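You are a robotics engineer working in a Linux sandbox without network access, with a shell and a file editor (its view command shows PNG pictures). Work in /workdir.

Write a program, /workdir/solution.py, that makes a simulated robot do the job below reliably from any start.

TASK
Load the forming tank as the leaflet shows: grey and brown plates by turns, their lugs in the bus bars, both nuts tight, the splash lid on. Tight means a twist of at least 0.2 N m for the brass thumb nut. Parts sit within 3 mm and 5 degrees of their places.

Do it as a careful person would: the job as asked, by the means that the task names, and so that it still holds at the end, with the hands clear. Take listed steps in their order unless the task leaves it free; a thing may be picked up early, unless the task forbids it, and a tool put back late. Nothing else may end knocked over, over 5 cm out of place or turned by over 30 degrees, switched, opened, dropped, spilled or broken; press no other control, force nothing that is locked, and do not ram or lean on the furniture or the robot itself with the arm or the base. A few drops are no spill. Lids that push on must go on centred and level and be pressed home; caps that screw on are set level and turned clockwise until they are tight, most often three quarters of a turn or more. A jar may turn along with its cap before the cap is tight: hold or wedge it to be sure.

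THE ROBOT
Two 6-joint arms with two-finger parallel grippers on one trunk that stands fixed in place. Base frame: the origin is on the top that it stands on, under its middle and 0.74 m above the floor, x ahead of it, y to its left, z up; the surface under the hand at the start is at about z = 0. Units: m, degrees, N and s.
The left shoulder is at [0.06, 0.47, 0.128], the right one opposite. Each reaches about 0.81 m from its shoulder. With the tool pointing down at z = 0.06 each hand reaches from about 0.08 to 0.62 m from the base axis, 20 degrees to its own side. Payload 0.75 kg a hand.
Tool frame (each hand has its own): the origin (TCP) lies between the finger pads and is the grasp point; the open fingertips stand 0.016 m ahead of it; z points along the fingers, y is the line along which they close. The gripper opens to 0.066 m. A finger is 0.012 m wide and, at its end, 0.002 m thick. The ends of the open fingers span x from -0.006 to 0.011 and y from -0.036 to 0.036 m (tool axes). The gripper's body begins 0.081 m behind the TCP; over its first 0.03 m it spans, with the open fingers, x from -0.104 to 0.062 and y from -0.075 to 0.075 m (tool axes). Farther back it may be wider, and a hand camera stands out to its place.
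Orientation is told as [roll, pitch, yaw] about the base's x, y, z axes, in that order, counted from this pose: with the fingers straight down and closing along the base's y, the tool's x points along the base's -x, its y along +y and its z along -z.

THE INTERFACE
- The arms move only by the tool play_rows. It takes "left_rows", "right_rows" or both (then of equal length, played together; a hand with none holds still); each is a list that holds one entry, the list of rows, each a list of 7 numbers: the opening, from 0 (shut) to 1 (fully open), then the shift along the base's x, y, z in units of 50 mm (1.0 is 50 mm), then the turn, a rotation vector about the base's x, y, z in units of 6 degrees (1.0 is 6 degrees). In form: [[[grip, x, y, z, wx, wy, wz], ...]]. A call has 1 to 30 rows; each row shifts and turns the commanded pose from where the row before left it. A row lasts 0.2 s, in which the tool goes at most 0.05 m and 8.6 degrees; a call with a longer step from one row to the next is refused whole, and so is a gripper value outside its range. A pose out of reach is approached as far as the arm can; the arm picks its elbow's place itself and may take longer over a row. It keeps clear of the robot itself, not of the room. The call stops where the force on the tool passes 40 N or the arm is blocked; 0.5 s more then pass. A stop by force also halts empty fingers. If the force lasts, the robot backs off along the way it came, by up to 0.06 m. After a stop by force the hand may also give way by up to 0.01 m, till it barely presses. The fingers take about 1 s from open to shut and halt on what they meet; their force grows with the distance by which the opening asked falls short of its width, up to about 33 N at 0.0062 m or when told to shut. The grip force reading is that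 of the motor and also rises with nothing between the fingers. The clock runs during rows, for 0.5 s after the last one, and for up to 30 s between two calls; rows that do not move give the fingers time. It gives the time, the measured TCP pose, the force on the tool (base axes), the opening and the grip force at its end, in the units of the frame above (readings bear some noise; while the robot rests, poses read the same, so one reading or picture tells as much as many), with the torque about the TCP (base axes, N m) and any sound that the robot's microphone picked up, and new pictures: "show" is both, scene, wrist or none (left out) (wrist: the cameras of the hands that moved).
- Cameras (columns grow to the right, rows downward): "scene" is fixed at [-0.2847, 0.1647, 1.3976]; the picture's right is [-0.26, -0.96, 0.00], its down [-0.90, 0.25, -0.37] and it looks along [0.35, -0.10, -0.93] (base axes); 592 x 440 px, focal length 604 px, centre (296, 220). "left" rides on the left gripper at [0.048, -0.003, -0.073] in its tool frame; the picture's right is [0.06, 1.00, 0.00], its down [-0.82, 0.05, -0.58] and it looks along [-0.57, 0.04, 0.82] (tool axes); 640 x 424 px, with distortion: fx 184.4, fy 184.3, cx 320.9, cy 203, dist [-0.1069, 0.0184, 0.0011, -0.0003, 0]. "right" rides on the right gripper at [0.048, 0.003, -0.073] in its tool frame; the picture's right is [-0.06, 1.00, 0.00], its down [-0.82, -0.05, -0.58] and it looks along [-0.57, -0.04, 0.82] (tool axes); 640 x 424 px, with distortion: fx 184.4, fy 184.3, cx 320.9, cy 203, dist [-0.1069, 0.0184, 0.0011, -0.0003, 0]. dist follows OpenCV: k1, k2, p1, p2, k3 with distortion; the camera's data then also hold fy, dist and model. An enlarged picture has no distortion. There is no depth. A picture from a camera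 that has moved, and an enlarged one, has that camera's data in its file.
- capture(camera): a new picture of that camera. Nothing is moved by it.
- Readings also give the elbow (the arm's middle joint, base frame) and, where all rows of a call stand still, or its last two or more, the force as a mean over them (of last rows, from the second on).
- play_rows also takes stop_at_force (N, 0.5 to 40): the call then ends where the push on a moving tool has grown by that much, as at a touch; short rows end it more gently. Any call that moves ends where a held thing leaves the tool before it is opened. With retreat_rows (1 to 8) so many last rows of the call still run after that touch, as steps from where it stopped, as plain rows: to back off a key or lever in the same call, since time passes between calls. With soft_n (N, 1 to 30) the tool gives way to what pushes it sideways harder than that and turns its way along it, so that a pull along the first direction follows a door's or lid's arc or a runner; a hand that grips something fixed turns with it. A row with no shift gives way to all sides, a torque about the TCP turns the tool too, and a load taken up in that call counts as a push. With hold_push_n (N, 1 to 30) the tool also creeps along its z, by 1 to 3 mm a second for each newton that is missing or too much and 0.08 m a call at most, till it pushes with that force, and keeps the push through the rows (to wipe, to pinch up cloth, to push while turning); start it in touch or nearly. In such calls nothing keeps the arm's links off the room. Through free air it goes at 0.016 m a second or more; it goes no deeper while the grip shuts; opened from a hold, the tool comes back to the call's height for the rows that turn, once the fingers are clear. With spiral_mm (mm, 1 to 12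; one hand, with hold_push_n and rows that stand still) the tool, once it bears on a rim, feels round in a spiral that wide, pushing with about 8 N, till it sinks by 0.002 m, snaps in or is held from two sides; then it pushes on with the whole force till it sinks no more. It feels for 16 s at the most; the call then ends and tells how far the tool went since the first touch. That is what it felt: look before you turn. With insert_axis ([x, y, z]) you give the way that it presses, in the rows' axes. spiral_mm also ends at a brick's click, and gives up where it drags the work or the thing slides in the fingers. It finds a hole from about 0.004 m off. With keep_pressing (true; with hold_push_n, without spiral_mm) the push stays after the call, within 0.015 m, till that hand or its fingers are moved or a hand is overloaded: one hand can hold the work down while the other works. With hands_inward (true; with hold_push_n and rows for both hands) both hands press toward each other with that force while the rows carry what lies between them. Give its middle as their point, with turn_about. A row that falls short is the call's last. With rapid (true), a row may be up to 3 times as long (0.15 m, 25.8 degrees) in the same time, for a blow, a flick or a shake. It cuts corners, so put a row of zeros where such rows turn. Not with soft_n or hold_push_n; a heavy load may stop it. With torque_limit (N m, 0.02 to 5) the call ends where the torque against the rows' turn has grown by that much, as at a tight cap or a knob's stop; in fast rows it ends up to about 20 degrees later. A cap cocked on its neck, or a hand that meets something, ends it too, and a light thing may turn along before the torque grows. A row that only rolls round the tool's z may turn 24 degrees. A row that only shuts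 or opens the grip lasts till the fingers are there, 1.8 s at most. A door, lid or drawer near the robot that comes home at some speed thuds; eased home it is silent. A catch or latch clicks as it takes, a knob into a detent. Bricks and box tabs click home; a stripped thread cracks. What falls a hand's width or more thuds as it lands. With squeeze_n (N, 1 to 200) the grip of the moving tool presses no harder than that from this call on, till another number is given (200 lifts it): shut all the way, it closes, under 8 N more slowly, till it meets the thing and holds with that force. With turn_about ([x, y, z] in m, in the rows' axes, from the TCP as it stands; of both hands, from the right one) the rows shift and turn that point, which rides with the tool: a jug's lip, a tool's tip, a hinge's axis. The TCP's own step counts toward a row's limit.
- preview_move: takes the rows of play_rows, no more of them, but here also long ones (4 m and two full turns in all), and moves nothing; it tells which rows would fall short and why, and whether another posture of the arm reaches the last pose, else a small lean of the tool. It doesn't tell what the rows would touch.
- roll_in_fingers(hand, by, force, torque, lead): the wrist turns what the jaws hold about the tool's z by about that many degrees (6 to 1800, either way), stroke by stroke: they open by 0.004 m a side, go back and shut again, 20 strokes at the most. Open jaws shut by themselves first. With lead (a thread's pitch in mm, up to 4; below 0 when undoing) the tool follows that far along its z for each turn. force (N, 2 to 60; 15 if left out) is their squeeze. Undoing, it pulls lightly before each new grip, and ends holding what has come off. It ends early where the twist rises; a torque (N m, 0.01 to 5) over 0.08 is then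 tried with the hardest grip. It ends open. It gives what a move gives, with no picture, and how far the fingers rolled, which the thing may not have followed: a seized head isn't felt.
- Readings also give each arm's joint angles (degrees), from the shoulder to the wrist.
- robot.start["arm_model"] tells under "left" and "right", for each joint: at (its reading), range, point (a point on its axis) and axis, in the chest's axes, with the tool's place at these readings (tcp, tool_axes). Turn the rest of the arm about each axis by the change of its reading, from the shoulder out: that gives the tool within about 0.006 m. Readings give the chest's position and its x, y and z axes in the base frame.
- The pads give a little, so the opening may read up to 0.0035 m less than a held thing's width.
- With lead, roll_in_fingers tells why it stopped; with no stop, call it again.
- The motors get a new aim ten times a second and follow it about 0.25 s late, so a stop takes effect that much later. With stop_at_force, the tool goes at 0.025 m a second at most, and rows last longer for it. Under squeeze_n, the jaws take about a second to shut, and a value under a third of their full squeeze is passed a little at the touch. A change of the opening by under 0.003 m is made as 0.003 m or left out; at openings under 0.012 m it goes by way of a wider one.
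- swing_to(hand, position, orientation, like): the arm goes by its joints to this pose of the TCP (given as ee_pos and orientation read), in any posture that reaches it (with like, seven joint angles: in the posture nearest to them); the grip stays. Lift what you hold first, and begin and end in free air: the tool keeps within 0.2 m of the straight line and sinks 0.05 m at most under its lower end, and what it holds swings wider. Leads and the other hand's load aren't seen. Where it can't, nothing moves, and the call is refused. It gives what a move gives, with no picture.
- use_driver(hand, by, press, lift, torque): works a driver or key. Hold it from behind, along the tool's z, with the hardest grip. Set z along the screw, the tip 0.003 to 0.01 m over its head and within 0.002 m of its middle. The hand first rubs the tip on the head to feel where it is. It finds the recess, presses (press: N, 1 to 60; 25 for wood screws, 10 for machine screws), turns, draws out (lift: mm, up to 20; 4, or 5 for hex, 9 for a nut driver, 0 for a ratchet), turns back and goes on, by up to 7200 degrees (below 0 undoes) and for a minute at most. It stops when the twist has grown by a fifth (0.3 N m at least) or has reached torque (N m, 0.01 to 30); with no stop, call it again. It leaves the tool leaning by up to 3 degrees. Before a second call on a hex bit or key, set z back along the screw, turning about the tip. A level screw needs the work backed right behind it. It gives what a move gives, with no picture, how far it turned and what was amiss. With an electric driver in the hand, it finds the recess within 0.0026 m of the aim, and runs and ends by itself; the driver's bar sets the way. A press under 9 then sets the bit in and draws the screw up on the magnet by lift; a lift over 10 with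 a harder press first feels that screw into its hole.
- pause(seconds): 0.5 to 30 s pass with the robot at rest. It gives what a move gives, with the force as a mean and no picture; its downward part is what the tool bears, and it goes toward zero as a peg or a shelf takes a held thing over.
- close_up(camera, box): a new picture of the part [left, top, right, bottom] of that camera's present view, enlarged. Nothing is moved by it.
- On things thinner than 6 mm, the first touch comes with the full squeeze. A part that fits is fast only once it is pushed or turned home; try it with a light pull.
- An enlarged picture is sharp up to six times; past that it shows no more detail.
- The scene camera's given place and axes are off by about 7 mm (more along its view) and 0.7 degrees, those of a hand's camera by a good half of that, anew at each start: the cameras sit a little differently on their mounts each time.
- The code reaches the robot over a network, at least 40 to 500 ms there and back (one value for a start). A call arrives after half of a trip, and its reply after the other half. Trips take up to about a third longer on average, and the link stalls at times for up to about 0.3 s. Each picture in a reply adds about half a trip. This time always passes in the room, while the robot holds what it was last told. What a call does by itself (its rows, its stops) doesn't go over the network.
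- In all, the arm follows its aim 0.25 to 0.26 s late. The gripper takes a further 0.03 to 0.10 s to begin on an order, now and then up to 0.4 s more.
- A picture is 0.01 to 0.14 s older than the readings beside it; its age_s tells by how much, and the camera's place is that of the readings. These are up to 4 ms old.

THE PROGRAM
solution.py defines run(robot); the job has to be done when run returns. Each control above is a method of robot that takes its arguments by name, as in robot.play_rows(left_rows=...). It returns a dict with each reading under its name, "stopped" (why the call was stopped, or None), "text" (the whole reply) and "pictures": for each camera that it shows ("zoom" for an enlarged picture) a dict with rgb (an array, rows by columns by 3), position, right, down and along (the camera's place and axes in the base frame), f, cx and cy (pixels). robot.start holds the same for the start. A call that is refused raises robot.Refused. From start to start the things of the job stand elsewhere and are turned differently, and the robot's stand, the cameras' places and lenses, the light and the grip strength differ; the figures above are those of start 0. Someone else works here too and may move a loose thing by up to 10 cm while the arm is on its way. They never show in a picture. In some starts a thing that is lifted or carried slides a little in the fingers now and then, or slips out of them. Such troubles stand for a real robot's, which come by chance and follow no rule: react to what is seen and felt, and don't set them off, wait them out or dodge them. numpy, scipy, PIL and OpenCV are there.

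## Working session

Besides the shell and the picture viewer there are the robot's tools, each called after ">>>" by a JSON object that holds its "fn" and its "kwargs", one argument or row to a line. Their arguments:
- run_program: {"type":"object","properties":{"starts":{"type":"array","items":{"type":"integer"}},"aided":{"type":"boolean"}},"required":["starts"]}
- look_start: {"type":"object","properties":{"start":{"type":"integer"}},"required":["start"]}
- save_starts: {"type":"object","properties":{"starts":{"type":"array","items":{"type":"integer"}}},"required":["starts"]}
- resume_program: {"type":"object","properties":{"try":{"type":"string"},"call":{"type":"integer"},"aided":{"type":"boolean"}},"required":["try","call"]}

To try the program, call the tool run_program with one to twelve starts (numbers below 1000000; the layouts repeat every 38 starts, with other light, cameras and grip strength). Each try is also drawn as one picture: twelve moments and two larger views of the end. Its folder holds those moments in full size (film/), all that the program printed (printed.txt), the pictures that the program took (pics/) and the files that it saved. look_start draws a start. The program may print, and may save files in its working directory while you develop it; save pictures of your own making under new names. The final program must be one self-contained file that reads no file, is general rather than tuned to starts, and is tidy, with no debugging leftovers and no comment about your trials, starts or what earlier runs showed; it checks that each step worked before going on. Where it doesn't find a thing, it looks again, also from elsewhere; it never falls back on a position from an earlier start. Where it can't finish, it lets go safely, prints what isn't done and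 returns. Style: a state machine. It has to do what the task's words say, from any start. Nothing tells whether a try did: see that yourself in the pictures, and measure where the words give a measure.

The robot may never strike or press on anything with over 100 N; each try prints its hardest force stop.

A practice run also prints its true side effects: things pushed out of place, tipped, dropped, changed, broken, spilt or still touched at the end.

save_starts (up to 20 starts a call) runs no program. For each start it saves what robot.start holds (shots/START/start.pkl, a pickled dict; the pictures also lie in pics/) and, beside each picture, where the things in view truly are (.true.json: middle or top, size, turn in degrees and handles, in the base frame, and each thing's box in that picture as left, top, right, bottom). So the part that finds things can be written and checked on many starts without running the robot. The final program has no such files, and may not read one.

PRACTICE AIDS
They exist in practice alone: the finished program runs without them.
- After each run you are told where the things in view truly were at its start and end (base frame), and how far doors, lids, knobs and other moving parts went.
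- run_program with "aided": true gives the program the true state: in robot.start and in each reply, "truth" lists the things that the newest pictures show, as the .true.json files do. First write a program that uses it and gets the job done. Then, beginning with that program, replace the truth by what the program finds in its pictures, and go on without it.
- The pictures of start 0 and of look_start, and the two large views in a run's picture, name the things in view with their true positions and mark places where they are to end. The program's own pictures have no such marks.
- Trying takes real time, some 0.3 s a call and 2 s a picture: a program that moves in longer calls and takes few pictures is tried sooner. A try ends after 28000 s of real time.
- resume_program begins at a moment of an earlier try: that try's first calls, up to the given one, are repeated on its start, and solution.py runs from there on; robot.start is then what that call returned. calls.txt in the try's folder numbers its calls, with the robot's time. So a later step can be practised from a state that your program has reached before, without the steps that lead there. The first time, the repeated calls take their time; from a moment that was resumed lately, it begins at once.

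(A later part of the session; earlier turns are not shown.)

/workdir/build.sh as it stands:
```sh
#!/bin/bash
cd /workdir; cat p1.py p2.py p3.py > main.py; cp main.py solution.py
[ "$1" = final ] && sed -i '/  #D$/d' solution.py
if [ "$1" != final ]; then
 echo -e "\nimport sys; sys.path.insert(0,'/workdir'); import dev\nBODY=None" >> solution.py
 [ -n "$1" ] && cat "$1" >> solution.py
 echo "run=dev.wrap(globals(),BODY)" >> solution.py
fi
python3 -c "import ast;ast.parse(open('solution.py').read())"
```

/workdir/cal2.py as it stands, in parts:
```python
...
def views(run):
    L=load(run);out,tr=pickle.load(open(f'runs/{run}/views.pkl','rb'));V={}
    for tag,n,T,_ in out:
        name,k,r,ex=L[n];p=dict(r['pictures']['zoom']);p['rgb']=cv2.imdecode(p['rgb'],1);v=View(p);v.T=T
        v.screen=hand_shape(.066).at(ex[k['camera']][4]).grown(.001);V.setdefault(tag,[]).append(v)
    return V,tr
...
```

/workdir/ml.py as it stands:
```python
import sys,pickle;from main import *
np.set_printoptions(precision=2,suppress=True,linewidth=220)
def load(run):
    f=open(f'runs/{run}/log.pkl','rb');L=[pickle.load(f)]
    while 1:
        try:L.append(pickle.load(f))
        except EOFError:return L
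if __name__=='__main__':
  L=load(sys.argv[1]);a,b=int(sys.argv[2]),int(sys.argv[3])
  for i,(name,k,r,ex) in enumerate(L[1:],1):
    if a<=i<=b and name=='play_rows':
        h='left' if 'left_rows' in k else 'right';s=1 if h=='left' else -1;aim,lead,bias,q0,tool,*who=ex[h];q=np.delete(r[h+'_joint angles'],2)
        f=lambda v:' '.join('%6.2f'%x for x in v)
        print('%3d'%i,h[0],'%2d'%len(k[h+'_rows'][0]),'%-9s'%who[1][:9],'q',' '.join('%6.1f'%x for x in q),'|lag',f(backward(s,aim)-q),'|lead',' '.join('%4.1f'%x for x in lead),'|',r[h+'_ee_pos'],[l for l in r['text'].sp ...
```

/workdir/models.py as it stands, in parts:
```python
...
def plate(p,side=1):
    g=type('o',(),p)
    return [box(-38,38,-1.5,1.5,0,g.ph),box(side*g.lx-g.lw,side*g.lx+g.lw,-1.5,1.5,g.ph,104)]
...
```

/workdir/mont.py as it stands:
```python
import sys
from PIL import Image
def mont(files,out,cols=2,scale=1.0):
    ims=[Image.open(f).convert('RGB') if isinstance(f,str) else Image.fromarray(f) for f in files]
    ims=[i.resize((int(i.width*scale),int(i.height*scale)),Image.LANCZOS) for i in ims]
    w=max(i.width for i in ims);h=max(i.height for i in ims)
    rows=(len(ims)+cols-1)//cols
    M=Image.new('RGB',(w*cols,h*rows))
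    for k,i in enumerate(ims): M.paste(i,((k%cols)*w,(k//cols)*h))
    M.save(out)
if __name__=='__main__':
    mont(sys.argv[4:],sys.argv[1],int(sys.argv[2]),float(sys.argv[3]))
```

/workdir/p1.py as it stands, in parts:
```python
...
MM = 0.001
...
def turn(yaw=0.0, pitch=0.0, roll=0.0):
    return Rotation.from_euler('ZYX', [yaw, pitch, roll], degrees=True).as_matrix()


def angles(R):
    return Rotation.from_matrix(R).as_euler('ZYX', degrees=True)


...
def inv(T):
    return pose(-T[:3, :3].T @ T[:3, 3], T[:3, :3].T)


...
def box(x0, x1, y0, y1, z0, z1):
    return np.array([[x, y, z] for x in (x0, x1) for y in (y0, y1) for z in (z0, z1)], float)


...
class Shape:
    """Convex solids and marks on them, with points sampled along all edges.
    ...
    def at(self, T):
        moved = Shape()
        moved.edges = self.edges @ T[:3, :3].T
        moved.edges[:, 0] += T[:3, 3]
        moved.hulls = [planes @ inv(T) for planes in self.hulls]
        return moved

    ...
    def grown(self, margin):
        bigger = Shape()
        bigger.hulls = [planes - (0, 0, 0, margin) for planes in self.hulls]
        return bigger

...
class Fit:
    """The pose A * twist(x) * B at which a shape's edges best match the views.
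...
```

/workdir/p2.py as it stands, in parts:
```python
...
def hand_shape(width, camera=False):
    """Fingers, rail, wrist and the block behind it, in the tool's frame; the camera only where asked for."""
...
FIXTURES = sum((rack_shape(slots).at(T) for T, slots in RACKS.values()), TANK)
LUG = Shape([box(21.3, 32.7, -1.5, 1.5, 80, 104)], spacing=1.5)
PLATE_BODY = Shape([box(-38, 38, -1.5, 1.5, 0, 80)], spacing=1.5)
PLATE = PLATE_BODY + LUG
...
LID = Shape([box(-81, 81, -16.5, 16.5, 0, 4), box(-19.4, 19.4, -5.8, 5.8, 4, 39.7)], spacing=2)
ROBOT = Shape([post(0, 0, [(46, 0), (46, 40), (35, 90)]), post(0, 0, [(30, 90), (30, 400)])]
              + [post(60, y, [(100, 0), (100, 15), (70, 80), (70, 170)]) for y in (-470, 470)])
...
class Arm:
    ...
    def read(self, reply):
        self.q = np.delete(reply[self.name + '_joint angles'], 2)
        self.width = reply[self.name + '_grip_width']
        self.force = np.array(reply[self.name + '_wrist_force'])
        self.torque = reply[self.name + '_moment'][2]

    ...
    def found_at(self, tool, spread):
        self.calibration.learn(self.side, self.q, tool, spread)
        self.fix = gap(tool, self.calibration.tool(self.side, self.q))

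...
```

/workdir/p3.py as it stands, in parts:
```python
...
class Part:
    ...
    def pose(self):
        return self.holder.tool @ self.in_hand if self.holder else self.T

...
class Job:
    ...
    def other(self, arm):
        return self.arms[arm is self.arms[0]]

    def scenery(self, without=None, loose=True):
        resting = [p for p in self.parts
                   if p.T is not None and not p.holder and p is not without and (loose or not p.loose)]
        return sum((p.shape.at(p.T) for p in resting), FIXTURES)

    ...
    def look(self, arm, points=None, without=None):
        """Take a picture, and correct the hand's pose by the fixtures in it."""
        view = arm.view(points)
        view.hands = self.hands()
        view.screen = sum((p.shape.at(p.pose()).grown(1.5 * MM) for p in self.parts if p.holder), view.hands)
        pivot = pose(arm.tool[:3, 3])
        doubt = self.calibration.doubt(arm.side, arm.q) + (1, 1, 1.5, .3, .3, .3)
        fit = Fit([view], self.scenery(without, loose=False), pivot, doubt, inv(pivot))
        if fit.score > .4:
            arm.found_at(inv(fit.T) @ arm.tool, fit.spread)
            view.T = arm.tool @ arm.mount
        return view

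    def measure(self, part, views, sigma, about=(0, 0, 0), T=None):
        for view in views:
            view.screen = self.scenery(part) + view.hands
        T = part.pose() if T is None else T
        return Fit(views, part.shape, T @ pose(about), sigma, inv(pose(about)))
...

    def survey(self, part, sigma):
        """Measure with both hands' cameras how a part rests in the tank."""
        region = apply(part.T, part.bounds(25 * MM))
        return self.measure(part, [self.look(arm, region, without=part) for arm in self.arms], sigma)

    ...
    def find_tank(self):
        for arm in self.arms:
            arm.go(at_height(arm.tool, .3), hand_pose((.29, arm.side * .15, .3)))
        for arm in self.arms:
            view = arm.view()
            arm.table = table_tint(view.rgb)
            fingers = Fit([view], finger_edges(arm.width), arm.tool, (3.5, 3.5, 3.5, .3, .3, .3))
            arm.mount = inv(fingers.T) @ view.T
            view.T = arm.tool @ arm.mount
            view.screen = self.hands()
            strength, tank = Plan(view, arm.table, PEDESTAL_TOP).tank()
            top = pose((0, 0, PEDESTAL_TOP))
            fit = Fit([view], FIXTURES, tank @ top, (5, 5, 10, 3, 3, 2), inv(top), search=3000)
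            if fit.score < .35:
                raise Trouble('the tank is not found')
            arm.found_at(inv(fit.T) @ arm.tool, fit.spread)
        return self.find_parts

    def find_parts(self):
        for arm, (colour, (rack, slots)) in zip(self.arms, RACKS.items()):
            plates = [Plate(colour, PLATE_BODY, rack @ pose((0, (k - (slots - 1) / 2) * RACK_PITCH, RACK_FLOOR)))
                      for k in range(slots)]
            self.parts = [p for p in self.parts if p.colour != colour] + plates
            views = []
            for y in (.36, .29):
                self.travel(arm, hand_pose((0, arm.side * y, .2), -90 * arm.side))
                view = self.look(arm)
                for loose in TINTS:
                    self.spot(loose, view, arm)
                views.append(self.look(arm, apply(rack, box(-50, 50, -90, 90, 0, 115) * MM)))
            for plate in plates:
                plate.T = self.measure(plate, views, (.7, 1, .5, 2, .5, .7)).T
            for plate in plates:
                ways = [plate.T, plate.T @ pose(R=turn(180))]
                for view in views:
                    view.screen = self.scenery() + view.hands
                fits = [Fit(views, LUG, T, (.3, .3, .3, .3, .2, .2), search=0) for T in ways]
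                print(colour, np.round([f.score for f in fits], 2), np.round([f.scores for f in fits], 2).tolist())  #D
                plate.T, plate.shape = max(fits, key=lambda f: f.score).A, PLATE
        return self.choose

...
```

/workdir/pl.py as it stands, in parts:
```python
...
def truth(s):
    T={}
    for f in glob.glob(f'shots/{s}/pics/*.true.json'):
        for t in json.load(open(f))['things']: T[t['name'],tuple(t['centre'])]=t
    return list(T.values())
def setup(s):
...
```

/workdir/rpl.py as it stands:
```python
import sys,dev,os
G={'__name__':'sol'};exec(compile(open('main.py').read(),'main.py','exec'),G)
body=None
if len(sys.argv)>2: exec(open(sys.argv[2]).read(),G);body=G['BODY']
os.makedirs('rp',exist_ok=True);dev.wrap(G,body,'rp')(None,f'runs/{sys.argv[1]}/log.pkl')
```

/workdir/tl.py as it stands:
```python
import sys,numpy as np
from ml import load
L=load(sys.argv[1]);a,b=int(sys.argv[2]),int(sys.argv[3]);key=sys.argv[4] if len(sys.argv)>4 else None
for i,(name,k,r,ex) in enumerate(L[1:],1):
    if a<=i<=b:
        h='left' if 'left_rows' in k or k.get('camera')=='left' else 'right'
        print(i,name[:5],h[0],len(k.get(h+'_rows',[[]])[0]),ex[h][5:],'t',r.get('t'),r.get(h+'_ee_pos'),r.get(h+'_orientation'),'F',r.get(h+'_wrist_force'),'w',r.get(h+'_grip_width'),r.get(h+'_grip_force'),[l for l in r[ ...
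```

View /workdir/runs/017_start16/film.png

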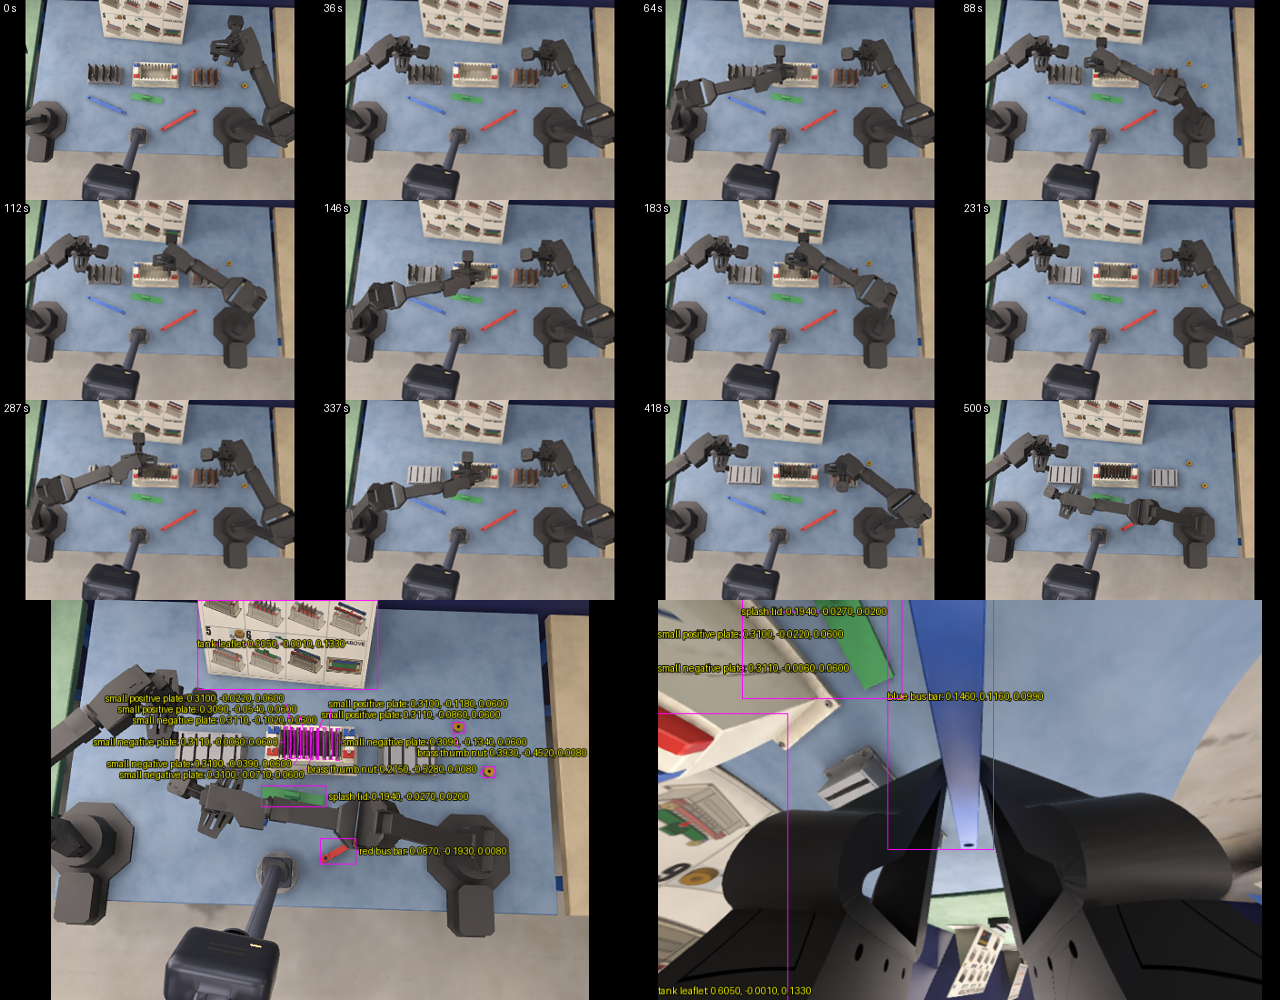

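```bash
cd /workdir && python3 - <<'E'
from ml import load
import json,glob,numpy as np
L=load('017_start3');last={}
for i,(name,k,r,ex) in enumerate(L[1:],1):
    for t in r.get('truth') or []:
        if 'leaflet' in t['name'] or ('nut' in t['name'] and t['centre'][0]>.4 and t['centre'][2]<.02):
            if last.get(t['name'])!=t['centre']: print(i,t);last[t['name']]=t['centre']
import pl
rows=[]
for s in range(38):
    j=pl.setup(s)
    for t in pl.truth(s):
        if 'leaflet' in t['name']: rows.append([t['centre'][0]*1e3-j.calibration.x[0],t['centre'][1]*1e3-j.calibration.x[1],t['yaw'],*np.array(t['size'])*1e3]);break
rows=np.array(rows);print(len(rows),rows.min(0),rows.max(0))
E
awk -F'[][ ]+' '$2>=325 && $2<=345' runs/017_start3/log.txt | cut -c1-150; awk -F'[][ ]+' '$2>=430 && $2<=450' runs/017_start4/log.txt | cut -c1-150; python3 tl.py 017_start4 433 442 nut | cut -c1-250;python3 mont.py v/a.png 2 1 runs/017_start3/fits/033{1,3}.jpg runs/017_start4/fits/04{35,41}.jpg
```

```text
1 {'name': 'brass thumb nut', 'centre': [0.496, -0.247, 0.008], 'size': [0.026, 0.026, 0.015], 'yaw': -158.0, 'tilt': 0, 'foot_top_z': [0.0, 0.015]}
1 {'name': 'tank leaflet', 'centre': [0.595, 0.048, 0.133], 'size': [0.42, 0.193, 0.265], 'yaw': -98.0, 'tilt': 0, 'foot_top_z': [0.0, 0.265]}
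330 {'name': 'brass thumb nut', 'centre': [0.498, -0.247, 0.008], 'size': [0.026, 0.026, 0.015], 'yaw': -158.0, 'tilt': 0, 'foot_top_z': [0.0, 0.015]}
331 {'name': 'brass thumb nut', 'centre': [0.526, -0.242, 0.008], 'size': [0.026, 0.026, 0.015], 'yaw': -160.0, 'tilt': 0, 'foot_top_z': [0.0, 0.015]}
332 {'name': 'brass thumb nut', 'centre': [0.578, -0.232, 0.008], 'size': [0.026, 0.026, 0.015], 'yaw': -170.0, 'tilt': 0, 'foot_top_z': [0.0, 0.015]}
336 {'name': 'tank leaflet', 'centre': [0.604, 0.049, 0.133], 'size': [0.42, 0.193, 0.265], 'yaw': -96.0, 'tilt': 0, 'foot_top_z': [0.0, 0.265]}
342 {'name': 'brass thumb nut', 'centre': [0.578, -0.233, 0.008], 'size': [0.026, 0.026, 0.015], 'yaw': -170.0, 'tilt': 0, 'foot_top_z': [0.0, 0.015]}
36 [ 194. -121. -107.  420.  193.  265.] [306. 139. -72. 420. 193. 265.]
[329 456s] CHECK [0.82 0.68] [-0.2 -0.1 -0.5 -0.  -0.4  0.3]
[329 456s] MOVE right brass nut -> nut on the blue bar 16.7 [ 60. -33.  -0.] 0
[331 461s] MOVED [ 21.7   4.4  -0.7   0.2   0.1 153.4]
[331 461s] MOVE right brass nut -> nut on the blue bar 16.7 [ 60. -33.  -0.] 210
[333 464s] MOVED [ 59.8  11.1   0.6   0.3   0.1 150.1]
[333 464s] MOVE right brass nut -> nut on the blue bar 16.7 [ 60. -33.  -0.] 180
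[342 476s] grip 0.0244 [ 0.3  0.3  0.9 -0.1 -0.   0.3]
[430 744s] twist 0.0232 0.45 126.2
[432 747s] MOVE right brass nut -> nut on the red bar 0.0 [60.  0.  0.] 150
[438 763s] Trouble: the fingers do not get down to the brass nut
[439 766s] MOVE right brass nut -> nut on the red bar 0.0 [60.  0.  0.] 0
[441 768s] MOVED [ 80.3 -53.9   1.5   0.    0.  165. ]
[441 768s] MOVE right brass nut -> nut on the red bar 0.0 [60.  0.  0.] 180
[446 778s] grip 0.0248 [-0.4  0.2  1.7  0.  -0.   0.2]
[450 785s] miss [ 1.8  0.9  7.4  0.7 -0.4 -0. ]
433 play_ l 22 ('go', 'travel') t 752.5 [0.2558, 0.2706, 0.2042] [-1.5, -2.7, -88.9] F [3.4, -3.6, 1.8] w 0.0362 0.0 [] 
434 play_ l 2 ('grip', 'stand_by') t 754.2 [0.2558, 0.271, 0.204] [-1.5, -2.6, -88.9] F [2.5, -2.3, 1.3] w 0.066 0.0 [] 
435 play_ r 22 ('go', 'travel') t 759.4 [0.2112, -0.4019, 0.0696] [-4.1, -1.1, -28.5] F [-0.2, 0.1, 2.7] w 0.0438 0.0 [] 
436 captu r 0 ('look', 'fetch') t None None None F None w None None [] [([0.206, -0.393, 0.008], -76.0, 0), ([0.287, 0.071, 0.126], 90.0, 0)]
437 play_ r 4 ('go', 'settle') t 762.0 [0.2106, -0.4014, 0.041] [-4.3, -0.4, -27.7] F [0.5, 0.1, 3.4] w 0.0438 0.0 [] 
438 play_ r 3 ('go', 'fetch') t 763.1 [0.2114, -0.4009, 0.0376] [-4.3, -0.3, -27.7] F [0.8, 0.4, 2.9] w 0.0438 0.1 ["right hand out of reach, approached as far as the arm can: row 1 (row 1: the arm would meet the robot's body; short by 0.006 m and 0.
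439 play_ r 9 ('go', 'travel') t 765.9 [0.2109, -0.4022, 0.0464] [-4.1, -0.3, -28.0] F [-0.4, 1.5, 3.2] w 0.0438 0.1 [] 
440 play_ r 8 ('go', 'travel') t 768.5 [0.2108, -0.4011, 0.068] [-4.7, -0.7, -28.6] F [0.5, -0.7, 3.9] w 0.0438 0.1 [] 
441 captu r 0 ('look', 'fetch') t None None None F None w None None [] [([0.286, -0.446, 0.008], -88.0, 0), ([0.287, 0.071, 0.126], 90.0, 0)]
442 play_ r 12 ('go', 'travel') t 772.8 [0.2878, -0.4516, 0.0676] [-4.5, 0.3, -43.1] F [0.7, 0.8, 2.7] w 0.0438 0.1 [] Traceback (most recent call last):
  File "/workdir/mont.py", line 12, in <module>
    mont(sys.argv[4:],sys.argv[1],int(sys.argv[2]),float(sys.argv[3]))
    ~~~~^^^^^^^^^^^^^^^^^^^^^^^^^^^^^^^^^^^^^^^^^^^^^^^^^^^^^^^^^^^^^^
  File "/workdir/mont.py", line 4, in mont
    ims=[Image.open(f).convert('RGB') if isinstance(f,str) else Image.fromarray(f) for f in files]
         ~~~~~~~~~~^^^
    fp = builtins.open(filename, "rb")
FileNotFoundError: [Errno 2] No such file or directory: 'runs/017_start4/fits/0435.jpg'
```

```bash
cd /workdir && ls runs/017_start3/fits | head -8; python3 mont.py v/a.png 2 1 runs/017_start3/fits/000{3,4}.jpg runs/017_start3/fits/033{1,3}.jpg
```

```text
0003.jpg
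0004.jpg
0006.jpg
0007.jpg
0009.jpg
0010.jpg
0012.jpg
0013.jpg
```

View /workdir/v/a.png

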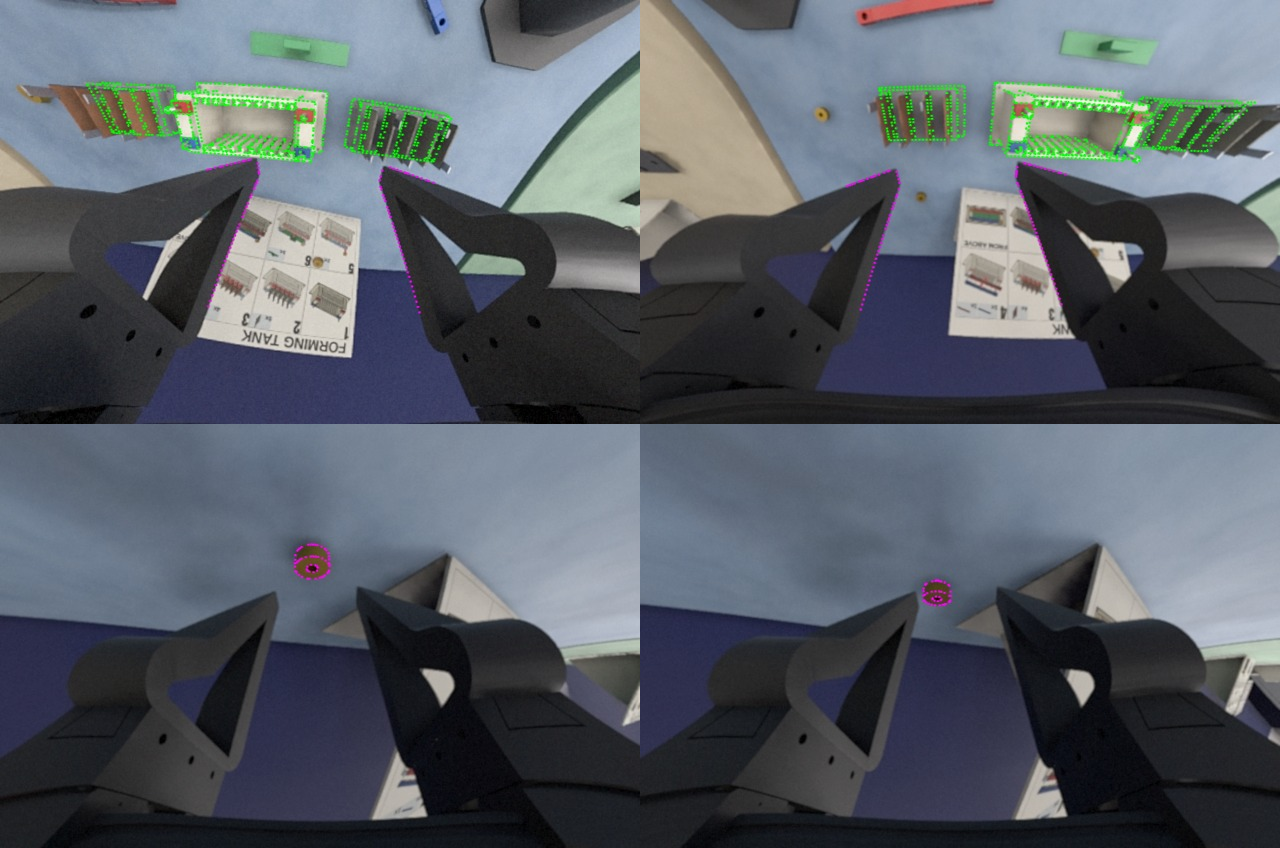

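```bash
cd /workdir && python3 - <<'E'
s=open('p3.py').read()
def rep(a,b):
    global s
    assert s.count(a)==1,(a,s.count(a))
    s=s.replace(a,b)
rep("""        for arm in self.arms:
            view = arm.view()
            arm.table""","""        views = []
        for arm in self.arms:
            view = arm.view()
            arm.table""")
rep("""            arm.found_at(inv(fit.T) @ arm.tool, fit.spread)
        return self.find_parts""","""            arm.found_at(inv(fit.T) @ arm.tool, fit.spread)
            view.T = arm.tool @ arm.mount
            view.screen = FIXTURES + hand_shape(arm.width).at(arm.tool).grown(2 * MM)
            views.append(view)
        fit = Fit(views, LEAFLET, pose((.25, 0, 0), turn(90)), (80, 40, 2, .5, .5, 10), search=20000)
        print('leaflet', np.round(fit.scores, 2), (fit.T[:3, 3] / MM).round(), angles(fit.T[:3, :3]).round())  #D
        self.leaflet = LEAFLET.at(fit.T).grown(12 * MM) if fit.score > .3 else Shape()
        return self.find_parts""")
open('p3.py','w').write(s)
p=open('p2.py').read()
p=p.replace("ROBOT = Shape(","LEAFLET = Shape([np.vstack([box(-210, 210, -96, 96, 0, 0), box(-210, 210, -1, 1, 265, 265)])])\nROBOT = Shape(")
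open('p2.py','w').write(p)
E
./build.sh; cat > b5.py <<'E'
def BODY(job):
    job.find_tank()
    t=[t for t in job.robot.truth if 'leaflet' in t['name']][0]
    print('The truth',(np.array(t['centre'][:2])*1e3-np.round((job.calibration.x[:2]-(10,30))/50)*50-(10,30)).round(),t['yaw']+180)
E
for s in 0 2 3 4 5 7 9 10 11 13 16 21; do python3 rpl.py 017_start$s b5.py >/dev/null; cat rp/log.txt | tr '\n' ' '; tail -1 rp/fits.txt | awk '{print $NF}'; done
```

```text
[4 3s] leaflet [0.64 0.3 ] [246.  54.   2.] [81. -0.  0.] [4 3s] The truth [194.  60.] 80.0 1.2s
[4 6s] leaflet [0.72 0.5 ] [216. -60.  -4.] [93.  0. -1.] [4 6s] The truth [214. -61.] 94.0 1.2s
[4 4s] leaflet [0.51 0.69] [337.  16.   1.] [83. -1.  0.] [4 4s] The truth [285.  18.] 82.0 0.9s
[4 4s] leaflet [0.69 0.54] [298. 121.   1.] [84.  0.  0.] [4 4s] The truth [248. 125.] 85.0 1.2s
[4 4s] leaflet [0.5  0.67] [255.  -7.  -2.] [84. -0. -0.] [4 4s] The truth [206.   3.] 80.0 1.0s
[4 3s] leaflet [0.6  0.62] [ 296. -113.    3.] [81.  0.  0.] [4 3s] The truth [248. -99.] 79.0 1.0s
[4 3s] leaflet [0.81 0.59] [286. -58.   2.] [95.  0.  0.] [4 3s] The truth [234. -62.] 95.0 1.1s
[4 3s] leaflet [0.56 0.64] [211. -81.   0.] [76. -0.  0.] [4 3s] The truth [211. -77.] 76.0 1.5s
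[4 3s] leaflet [0.6  0.54] [365.  86.   1.] [89.  0.  0.] [4 3s] The truth [306.  84.] 89.0 0.9s
[4 4s] leaflet [0.58 0.59] [247. 122.  -1.] [97.  0. -0.] [4 4s] The truth [246. 122.] 97.0 1.3s
[4 5s] leaflet [0.56 0.78] [348.  63.   2.] [87. -0.  0.] [4 5s] The truth [295.  69.] 86.0 1.0s
[4 3s] leaflet [0.59 0.63] [275.  47.   3.] [85.  0.  0.] [4 3s] The truth [230.  50.] 86.0 1.1s
```

```bash
cd /workdir && for s in 0 13; do python3 rpl.py 017_start$s b5.py >/dev/null; tail -1 rp/fits.txt; cp rp/fits/0003.jpg v/l3_$s.jpg; cp rp/fits/0004.jpg v/l4_$s.jpg; done; python3 mont.py v/a.png 2 1 v/l3_0.jpg v/l4_0.jpg v/l3_13.jpg v/l4_13.jpg
```

```text
4 find_tank<BODY [3, 4] [0.64 0.3 ] [69, 102] x [54.49  4.47  2.23  0.11 -0.12 -8.87] sig [80.  40.   2.   0.5  0.5 10. ] left [1.26 1.68 0.93 0.45 0.25 0.53] 1.2s
4 find_tank<BODY [3, 4] [0.58 0.59] [70, 103] x [121.84   2.68  -0.82  -0.13   0.38   6.54] sig [80.  40.   2.   0.5  0.5 10. ] left [1.04 0.82 1.25 0.47 0.28 0.27] 1.4s
```

View /workdir/v/a.png

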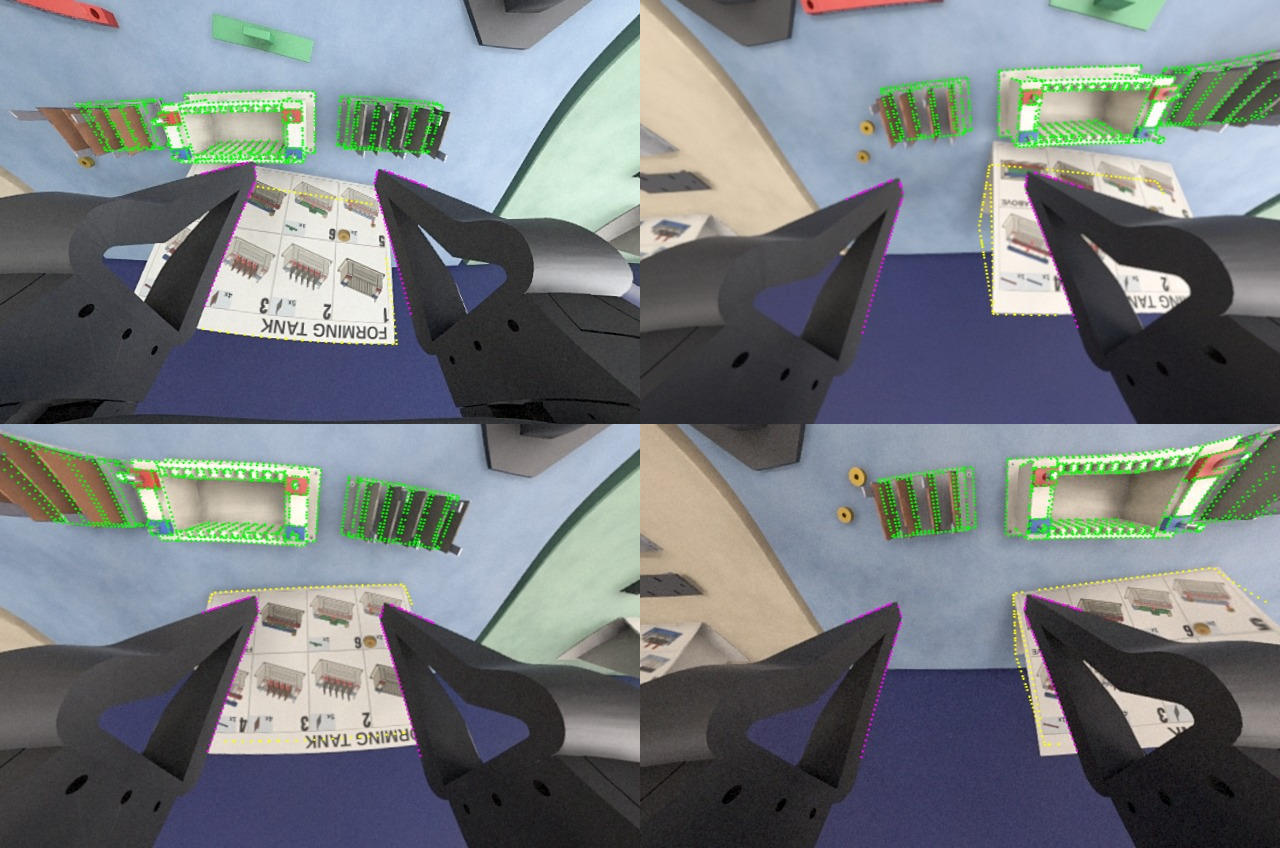

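```bash
cd /workdir && sed -i 's/box(-210, 210, -1, 1, 265, 265)/box(-210, 210, -52, -50, 265, 265)/' p2.py && ./build.sh; for s in 0 2 3 4 5 7 9 10 11 13 16 21; do python3 rpl.py 017_start$s b5.py >/dev/null; cat rp/log.txt | tr '\n' ' '; echo; done; grep -hE "\] (grey|brown) \[" runs/017_start*/log.txt | awk '{print $4,$5}' | tr -d '[]' | awk '{m=($1>$2)?$1:$2; n=($1>$2)?$2:$1; print m-n, m, n}' | sort -n | head -5
```

```text
[4 3s] leaflet [0.91 0.71] [195.  60.   2.] [81. -0.  0.] [4 3s] The truth [194.  60.] 80.0 
[4 6s] leaflet [0.77 0.83] [214. -61.   1.] [93. -0.  0.] [4 6s] The truth [214. -61.] 94.0 
[4 4s] leaflet [0.9  0.68] [288.  19.   1.] [82. -0. -0.] [4 4s] The truth [285.  18.] 82.0 
[4 4s] leaflet [0.87 0.7 ] [248. 125.   1.] [85.  0.  0.] [4 4s] The truth [248. 125.] 85.0 
[4 4s] leaflet [0.58 0.7 ] [206.  -1.   0.] [80.  1.  0.] [4 4s] The truth [206.   3.] 80.0 
[4 3s] leaflet [0.9  0.96] [ 249. -100.    3.] [79.  0.  0.] [4 3s] The truth [248. -99.] 79.0 
[4 3s] leaflet [0.91 0.9 ] [234. -63.   3.] [95.  0.  0.] [4 3s] The truth [234. -62.] 95.0 
[4 3s] leaflet [0.79 0.89] [211. -77.   3.] [76.  0. -0.] [4 3s] The truth [211. -77.] 76.0 
[4 3s] leaflet [0.93 0.69] [308.  84.   3.] [89.  0. -0.] [4 3s] The truth [306.  84.] 89.0 
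[4 4s] leaflet [0.92 0.7 ] [247. 122.   0.] [97.  0.  0.] [4 4s] The truth [246. 122.] 97.0 
[4 5s] leaflet [0.96 0.96] [297.  69.   2.] [86. -0.  0.] [4 5s] The truth [295.  69.] 86.0 
[4 3s] leaflet [0.93 0.69] [231.  51.   1.] [86.  0.  0.] [4 3s] The truth [230.  50.] 86.0 
0.12 0.41 0.29
0.13 0.38 0.25
0.18 0.32 0.14
0.27 0.55 0.28
0.28 0.51 0.23
```

```bash
cd /workdir && cat > st.py <<'E'
import sys,re,glob,numpy as np,collections
np.set_printoptions(precision=2,suppress=True,linewidth=200)
D=collections.defaultdict(list)
nums=lambda l:[float(x) for x in re.findall(r'-?\d+\.?\d*',l.split('] ',1)[1])]
for r in sys.argv[1:]:
  for f in glob.glob(f'runs/{r}_*/log.txt'):
    k=None;n=0
    for l in open(f):
        if 'MOVE ' in l: k=l.split()[5]
        if 'miss' in l and 'Trouble' not in l: n+=1
        if 'lower' in l and n: D[k,'looks'].append([n]);n=0
        if 'CHECK' in l: D[k,'check'].append(nums(l))
        if 'entered' in l: D[k,'entered'].append(nums(l))
        if '] grip' in l: D[k,'grip'].append(np.multiply(nums(l),[1e3]+[1]*6))
        if 'twist' in l: D['nut','twist'].append(np.abs(nums(l)))
        if '] nut' in l: D['nut','see'].append(nums(l))
for k,v in sorted(D.items()):
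    v=np.array(v);print(k,len(v),'mean',v.mean(0),'\n     min',v.min(0),'max',v.max(0))
E
python3 st.py 017;  awk -F'[][ ]+' '$2>=340 && $2<=400' runs/017_start0/log.txt | cut -c1-150
```

```text
('bar', 'check') 17 mean [ 0.8   0.71  0.04  0.01  0.75 -0.14 -0.07 -0.01] 
     min [ 0.68  0.58 -0.8  -0.6  -0.6  -1.1  -0.5  -0.3 ] max [ 0.85  0.83  0.8   0.9  15.9   0.1   0.7   0.3 ]
('bar', 'entered') 21 mean [ -0.11   0.14 -10.48  -0.08  -0.07  -0.03  -8.07] 
     min [ -0.9  -1.4 -16.2  -3.6  -0.5  -0.3 -15.7] max [ 0.9  1.5 -6.   4.4  0.4  0.3  0.3]
('bar', 'grip') 18 mean [15.83 -0.13  0.04 -0.18  0.04  0.01 -0.03] 
     min [15.6 -3.4 -2.3 -1.8 -0.3 -0.3 -0.3] max [16.   1.7  1.3  1.2  0.3  0.3  0.4]
('bar', 'looks') 21 mean [3.] 
     min [2] max [5]
('lid', 'check') 8 mean [ 0.83  0.83  0.6  -0.25  0.64 -0.24  0.11 -0.04] 
     min [ 0.79  0.82 -0.4  -1.3  -0.3  -0.6  -0.3  -0.2 ] max [0.88 0.85 1.4  1.5  1.3  0.2  0.3  0.3 ]
('lid', 'entered') 16 mean [ 0.36 -0.17 -9.07 -0.16 -0.08  0.01 -8.58] 
     min [ -1.4  -1.5 -12.4  -0.8  -0.4  -0.2 -12.2] max [ 1.6  2.  -7.   0.4  0.3  0.4 -6.2]
('lid', 'grip') 8 mean [10.91  0.51  0.15  1.07 -0.05 -0.04  0.09] 
     min [10.8 -0.4 -1.5 -0.8 -0.5 -0.4 -0.2] max [11.1  1.2  1.1  3.9  0.2  0.1  0.4]
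('lid', 'looks') 16 mean [2.31] 
     min [2] max [4]
('nut', 'check') 16 mean [ 0.8   0.83 -0.03  0.07  0.01  0.24 -0.01  0.03] 
     min [ 0.7   0.74 -0.5  -0.3  -0.3  -0.1  -0.5  -0.1 ] max [0.87 0.91 0.5  0.4  0.5  0.7  0.3  0.1 ]
('nut', 'entered') 17 mean [ 0.11  0.26 -3.08  0.36 -0.18 -0.02 -2.96] 
     min [-1.2 -0.4 -3.9 -0.2 -0.6 -0.2 -3.8] max [ 0.8  1.4 -0.2  1.4  0.2  0.2 -0.1]
('nut', 'grip') 16 mean [24.02  0.06 -0.09  0.27  0.05 -0.03 -0.02] 
     min [23.1 -1.4 -4.7 -1.2 -0.1 -0.2 -0.4] max [25.1  1.4  2.8  2.2  0.4  0.3  0.3]
('nut', 'looks') 17 mean [3.] 
     min [2] max [6]
('nut', 'see') 67 mean [ 0.79  0.8   0.04  0.12  3.29  0.16  0.06 14.33] 
     min [ 0.54  0.62 -0.6  -0.3  -0.8   0.   -0.9  -0.  ] max [ 0.92  0.92  0.5   0.4   7.8   0.4   0.9  60.  ]
('nut', 'twist') 121 mean [  0.02   0.22 125.96] 
     min [ 0.02  0.01 98.6 ] max [  0.03   0.45 141.9 ]
('plate', 'check') 111 mean [ 0.77  0.77  0.18  0.03 -0.11  0.07 -0.13  0.01] 
     min [ 0.62  0.45 -1.1  -1.8  -0.8  -1.3  -0.7  -0.5 ] max [0.88 0.89 1.1  1.8  0.4  1.5  0.5  0.6 ]
('plate', 'entered') 111 mean [ -0.     0.02 -10.85   0.02  -0.03  -0.02 -10.7 ] 
     min [ -1.3  -1.5 -14.   -1.6  -1.   -0.8 -13.9] max [ 1.9  1.8 -2.2  1.8  1.3  1.1 -1.5]
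('plate', 'grip') 114 mean [ 1.66 -0.01  0.24 -0.15  0.04  0.   -0.03] 
     min [ 1.5 -2.  -1.6 -2.1 -0.4 -0.4 -0.5] max [2.  1.8 2.  4.  0.4 0.4 0.5]
('plate', 'looks') 111 mean [2.21] 
     min [1] max [6]
[342 458s] miss [-0.7  0.8  1.8 -3.4  0.  -0.2]
[348 463s] miss [ 1.2 -2.2  1.4 -0.2 -0.5  0.1]
[352 467s] miss [ 0.1  1.1 -1.9  0.1 -0.1  0.2]
[357 471s] miss [ 0.3 -0.6  2.   0.3 -0.1  0.1]
[358 474s] lower 119 [ 0.5 -0.7  3.6  0.4 -0.3  0.2] [0.5 1.8 0.8]
[360 474s] entered [ 0.6  0.3 -7.  -3.4 -0.2  0.3] -0.9
[363 476s] miss [ 1.3 -1.1  0.2 -3.8 -0.3  0.2]
[366 478s] miss [ 0.2  0.1 -1.2 -0.  -0.1 -0. ]
[367 481s] lower 119 [ 0.6  1.2  4.2  0.8 -0.3  0. ] [2.  4.1 3.2]
[369 481s] entered [ 0.6 -0.7 -7.9 -3.6 -0.3 -0.1] -1.4
[374 486s] CHECK [0.68 0.58] [ 0.2  0.9 15.9 -1.1 -0.1 -0.3]
[374 486s] Trouble: the red bar has not gone home
[375 488s] MOVE left red bar -> red bar 0.0 [-90.   0.   0.] 0
[383 499s] grip 0.0156 [-0.9 -0.1 -1.6 -0.1 -0.  -0.2]
[387 502s] miss [ 1.6  3.2  7.3 -2.1  0.   0.6]
[393 507s] miss [-0.6  0.1 -3.4  0.2  0.1 -0.1]
[396 509s] miss [-0.   0.7  0.3  0.3 -0.  -0.1]
[397 512s] lower 119 [ 0.8  0.2  1.3 -0.2 -0.2  0.2] [-0.4  0.2 -3.9]
[399 512s] entered [ 0.  -0.4 -9.8 -0.2 -0.1  0.1] -9.5
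```

```bash
cd /workdir && grep -E "\] (grey|brown) \[" runs/017_start*/log.txt | awk '{a=$4;b=$5;gsub(/[][]/,"",a);gsub(/[][]/,"",b); d=a-b; if (d<0) d=-d; if (d<0.4) print}' | cut -c6-120; python3 mont.py v/a.png 2 1 runs/017_start16/fits/00{07,10,13,16}.jpg; grep -E "^(10|16) measure" runs/017_start16/fits.txt | cut -c1-170
```

```text
017_start0/log.txt:[10 11s] grey [0.4  0.73] [[0.45, 0.33], [0.65, 0.82]]
017_start10/log.txt:[10 10s] grey [0.65 0.27] [[0.77, 0.5], [0.29, 0.25]]
017_start10/log.txt:[10 10s] grey [0.41 0.29] [[0.45, 0.35], [0.27, 0.32]]
017_start10/log.txt:[16 18s] brown [0.3 0.7] [[0.34, 0.24], [0.78, 0.6]]
017_start11/log.txt:[16 18s] brown [0.26 0.65] [[0.3, 0.21], [0.77, 0.51]]
017_start13/log.txt:[10 14s] grey [0.58 0.23] [[0.5, 0.67], [0.2, 0.26]]
017_start13/log.txt:[10 14s] grey [0.32 0.14] [[0.22, 0.44], [0.07, 0.23]]
017_start16/log.txt:[10 13s] grey [0.63 0.25] [[0.92, 0.26], [0.26, 0.23]]
017_start16/log.txt:[10 13s] grey [0.59 0.19] [[0.81, 0.33], [0.17, 0.21]]
017_start16/log.txt:[16 21s] brown [0.29 0.65] [[0.3, 0.27], [0.7, 0.59]]
017_start2/log.txt:[10 12s] grey [0.28 0.55] [[0.44, 0.11], [0.78, 0.28]]
017_start2/log.txt:[10 12s] grey [0.25 0.38] [[0.26, 0.24], [0.2, 0.6]]
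017_start21/log.txt:[16 20s] brown [0.29 0.65] [[0.23, 0.36], [0.74, 0.55]]
017_start3/log.txt:[10 11s] grey [0.23 0.61] [[0.26, 0.21], [0.69, 0.51]]
017_start4/log.txt:[10 14s] grey [0.59 0.22] [[0.87, 0.23], [0.26, 0.18]]
017_start4/log.txt:[10 14s] grey [0.2 0.6] [[0.15, 0.26], [0.77, 0.38]]
017_start4/log.txt:[10 14s] grey [0.6  0.21] [[0.73, 0.32], [0.1, 0.34]]
017_start5/log.txt:[10 12s] grey [0.31 0.67] [[0.54, 0.04], [0.78, 0.55]]
017_start5/log.txt:[10 12s] grey [0.61 0.22] [[0.89, 0.3], [0.24, 0.2]]
017_start5/log.txt:[10 12s] grey [0.21 0.57] [[0.18, 0.23], [0.72, 0.39]]
017_start5/log.txt:[10 12s] grey [0.51 0.23] [[0.71, 0.19], [0.09, 0.42]]
017_start5/log.txt:[16 19s] brown [0.28 0.66] [[0.3, 0.26], [0.77, 0.53]]
017_start5/log.txt:[16 19s] brown [0.46 0.81] [[0.56, 0.35], [0.81, 0.82]]
017_start9/log.txt:[10 10s] grey [0.33 0.61] [[0.31, 0.36], [0.64, 0.59]]
017_start9/log.txt:[10 10s] grey [0.56 0.25] [[0.66, 0.4], [0.12, 0.4]]
10 measure<find_parts [7, 10] [0.57 0.76] [75, 80] x [-0.09  0.48 -0.18 -2.42  0.    0.19] sig [0.7 1.  0.5 2.  0.5 0.7] left [0.43 0.93 0.43 0.71 0.35 0.48] 0.1s
10 measure<find_parts [7, 10] [0.57 0.78] [85, 86] x [0.15 0.24 0.13 0.22 0.06 0.06] sig [0.7 1.  0.5 2.  0.5 0.7] left [0.39 0.9  0.41 0.7  0.35 0.43] 0.1s
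10 measure<find_parts [7, 10] [0.75 0.72] [92, 83] x [-0.54 -0.2   0.22  1.89 -0.02  0.17] sig [0.7 1.  0.5 2.  0.5 0.7] left [0.36 0.84 0.38 0.66 0.34 0.4 ] 0.1s
10 measure<find_parts [7, 10] [0.53 0.75] [90, 79] x [-0.06  0.22 -0.15 -2.84  0.04  0.09] sig [0.7 1.  0.5 2.  0.5 0.7] left [0.4  0.73 0.37 0.55 0.35 0.28] 0.1s
10 measure<find_parts [7, 10] [0.63 0.62] [94, 109] x [-0.11 -0.63 -0.2   1.62 -0.03  0.17] sig [0.7 1.  0.5 2.  0.5 0.7] left [0.37 0.2  0.34 0.17 0.34 0.23] 0.1s
16 measure<find_parts [13, 16] [0.78 0.79] [89, 80] x [-0.1  -0.02  0.14  0.19  0.03  0.05] sig [0.7 1.  0.5 2.  0.5 0.7] left [0.38 0.61 0.37 0.46 0.35 0.25] 0.2s
16 measure<find_parts [13, 16] [0.76 0.83] [92, 82] x [-0.03  0.11 -0.    0.02 -0.1   0.05] sig [0.7 1.  0.5 2.  0.5 0.7] left [0.38 0.8  0.39 0.61 0.36 0.32] 0.3s
16 measure<find_parts [13, 16] [0.77 0.82] [92, 88] x [-0.04  0.5   0.08 -2.86 -0.04  0.07] sig [0.7 1.  0.5 2.  0.5 0.7] left [0.37 0.87 0.41 0.69 0.34 0.41] 0.3s
16 measure<find_parts [13, 16] [0.58 0.76] [79, 83] x [-0.01  0.07 -0.17  0.03 -0.03  0.08] sig [0.7 1.  0.5 2.  0.5 0.7] left [0.42 0.92 0.44 0.72 0.36 0.45] 0.3s
```

View /workdir/v/a.png

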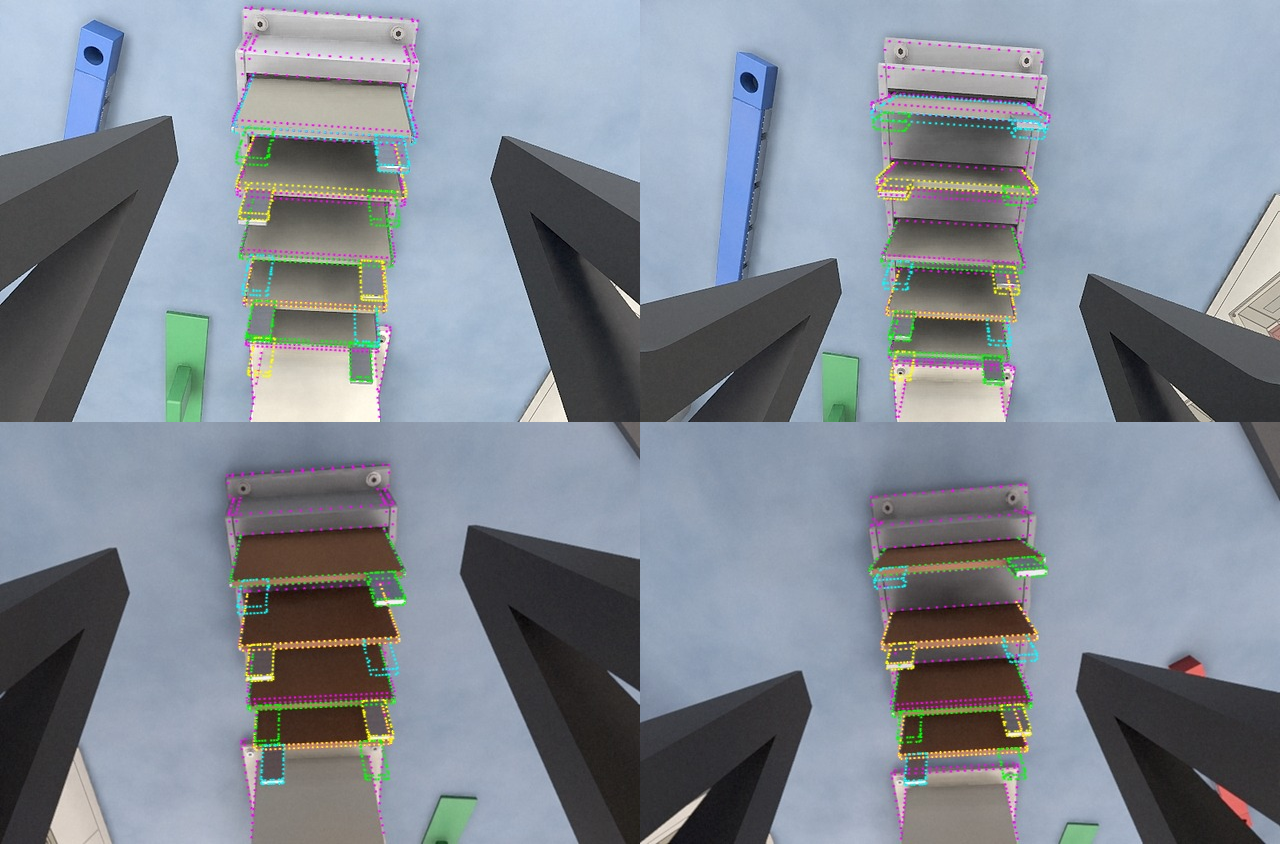

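```bash
cd /workdir && python3 - <<'E'
s=open('p3.py').read()
i=s.index("            for plate in plates:\n                ways");j=s.index("        return self.choose",i)
s=s[:i]+"""            for plate in plates:
                evidence = sum(self.lug_evidence(plate, view) for view in views)
                print(colour, round(evidence, 2))  #D
                plate.T, plate.shape = plate.T @ pose(R=turn(180 * (evidence < 0))), PLATE
"""+s[j:]
s=s.replace("""    def survey(self, part""","""    def lug_evidence(self, plate, view):
        \"\"\"Above zero if the view shows a plate's lug on its +x side, below zero if on the other.\"\"\"
        view.screen = self.scenery(plate) + view.hands
        T = Fit([view], PLATE_BODY, plate.T, (.7, 1.5, .5, 1.5, .5, .7)).T
        here, there = [Fit([view], LUG, T @ pose(R=turn(yaw)), (.4, .8, .4, .3, .2, .2), search=100).score for yaw in (0, 180)]
        return here - there

    def survey(self, part""")
open('p3.py','w').write(s)
E
./build.sh; cat > b5.py <<'E'
def BODY(job):
    job.find_tank();job.find_parts()
E
for s in 0 2 3 4 5 7 9 10 11 13 16 21; do python3 rpl.py 017_start$s b5.py >/dev/null; grep -E "grey|brown" rp/log.txt | awk '{printf "%6s",$4}'; echo; done
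```

```text
  1.28 -0.68   1.0 -1.01  0.77 -0.85  0.98 -1.03  1.16
  1.21 -0.93  1.23 -0.95  0.72 -0.83  1.07 -1.02  1.28
   1.4  -0.9  1.31 -0.72  0.87 -0.91  0.99 -0.89  1.26
  1.16 -0.83  1.31 -0.91   0.6 -0.82   1.0 -1.05  1.16
  1.21 -0.86  1.28 -0.91  0.64 -0.69  0.93 -0.75  1.19
  0.79 -0.79  1.34 -0.83  0.93 -0.73  0.98 -0.94  1.27
  1.36 -0.64  1.06 -0.98  0.43  -0.9  0.92 -0.89  1.25
  1.05 -0.85  1.03 -1.02   0.8 -0.72  0.93 -0.93  1.17
   1.2 -0.94  0.83 -0.95  0.57 -0.78   1.0 -0.91  1.18
  1.28 -0.69  1.24 -0.99  0.36 -0.83  0.92 -0.93  1.37
  1.13 -0.91  1.14 -1.04   1.1 -0.69  1.09 -0.84  1.31
  1.24 -0.81  1.03 -0.94  0.78 -0.68  0.98 -0.98  1.07
```

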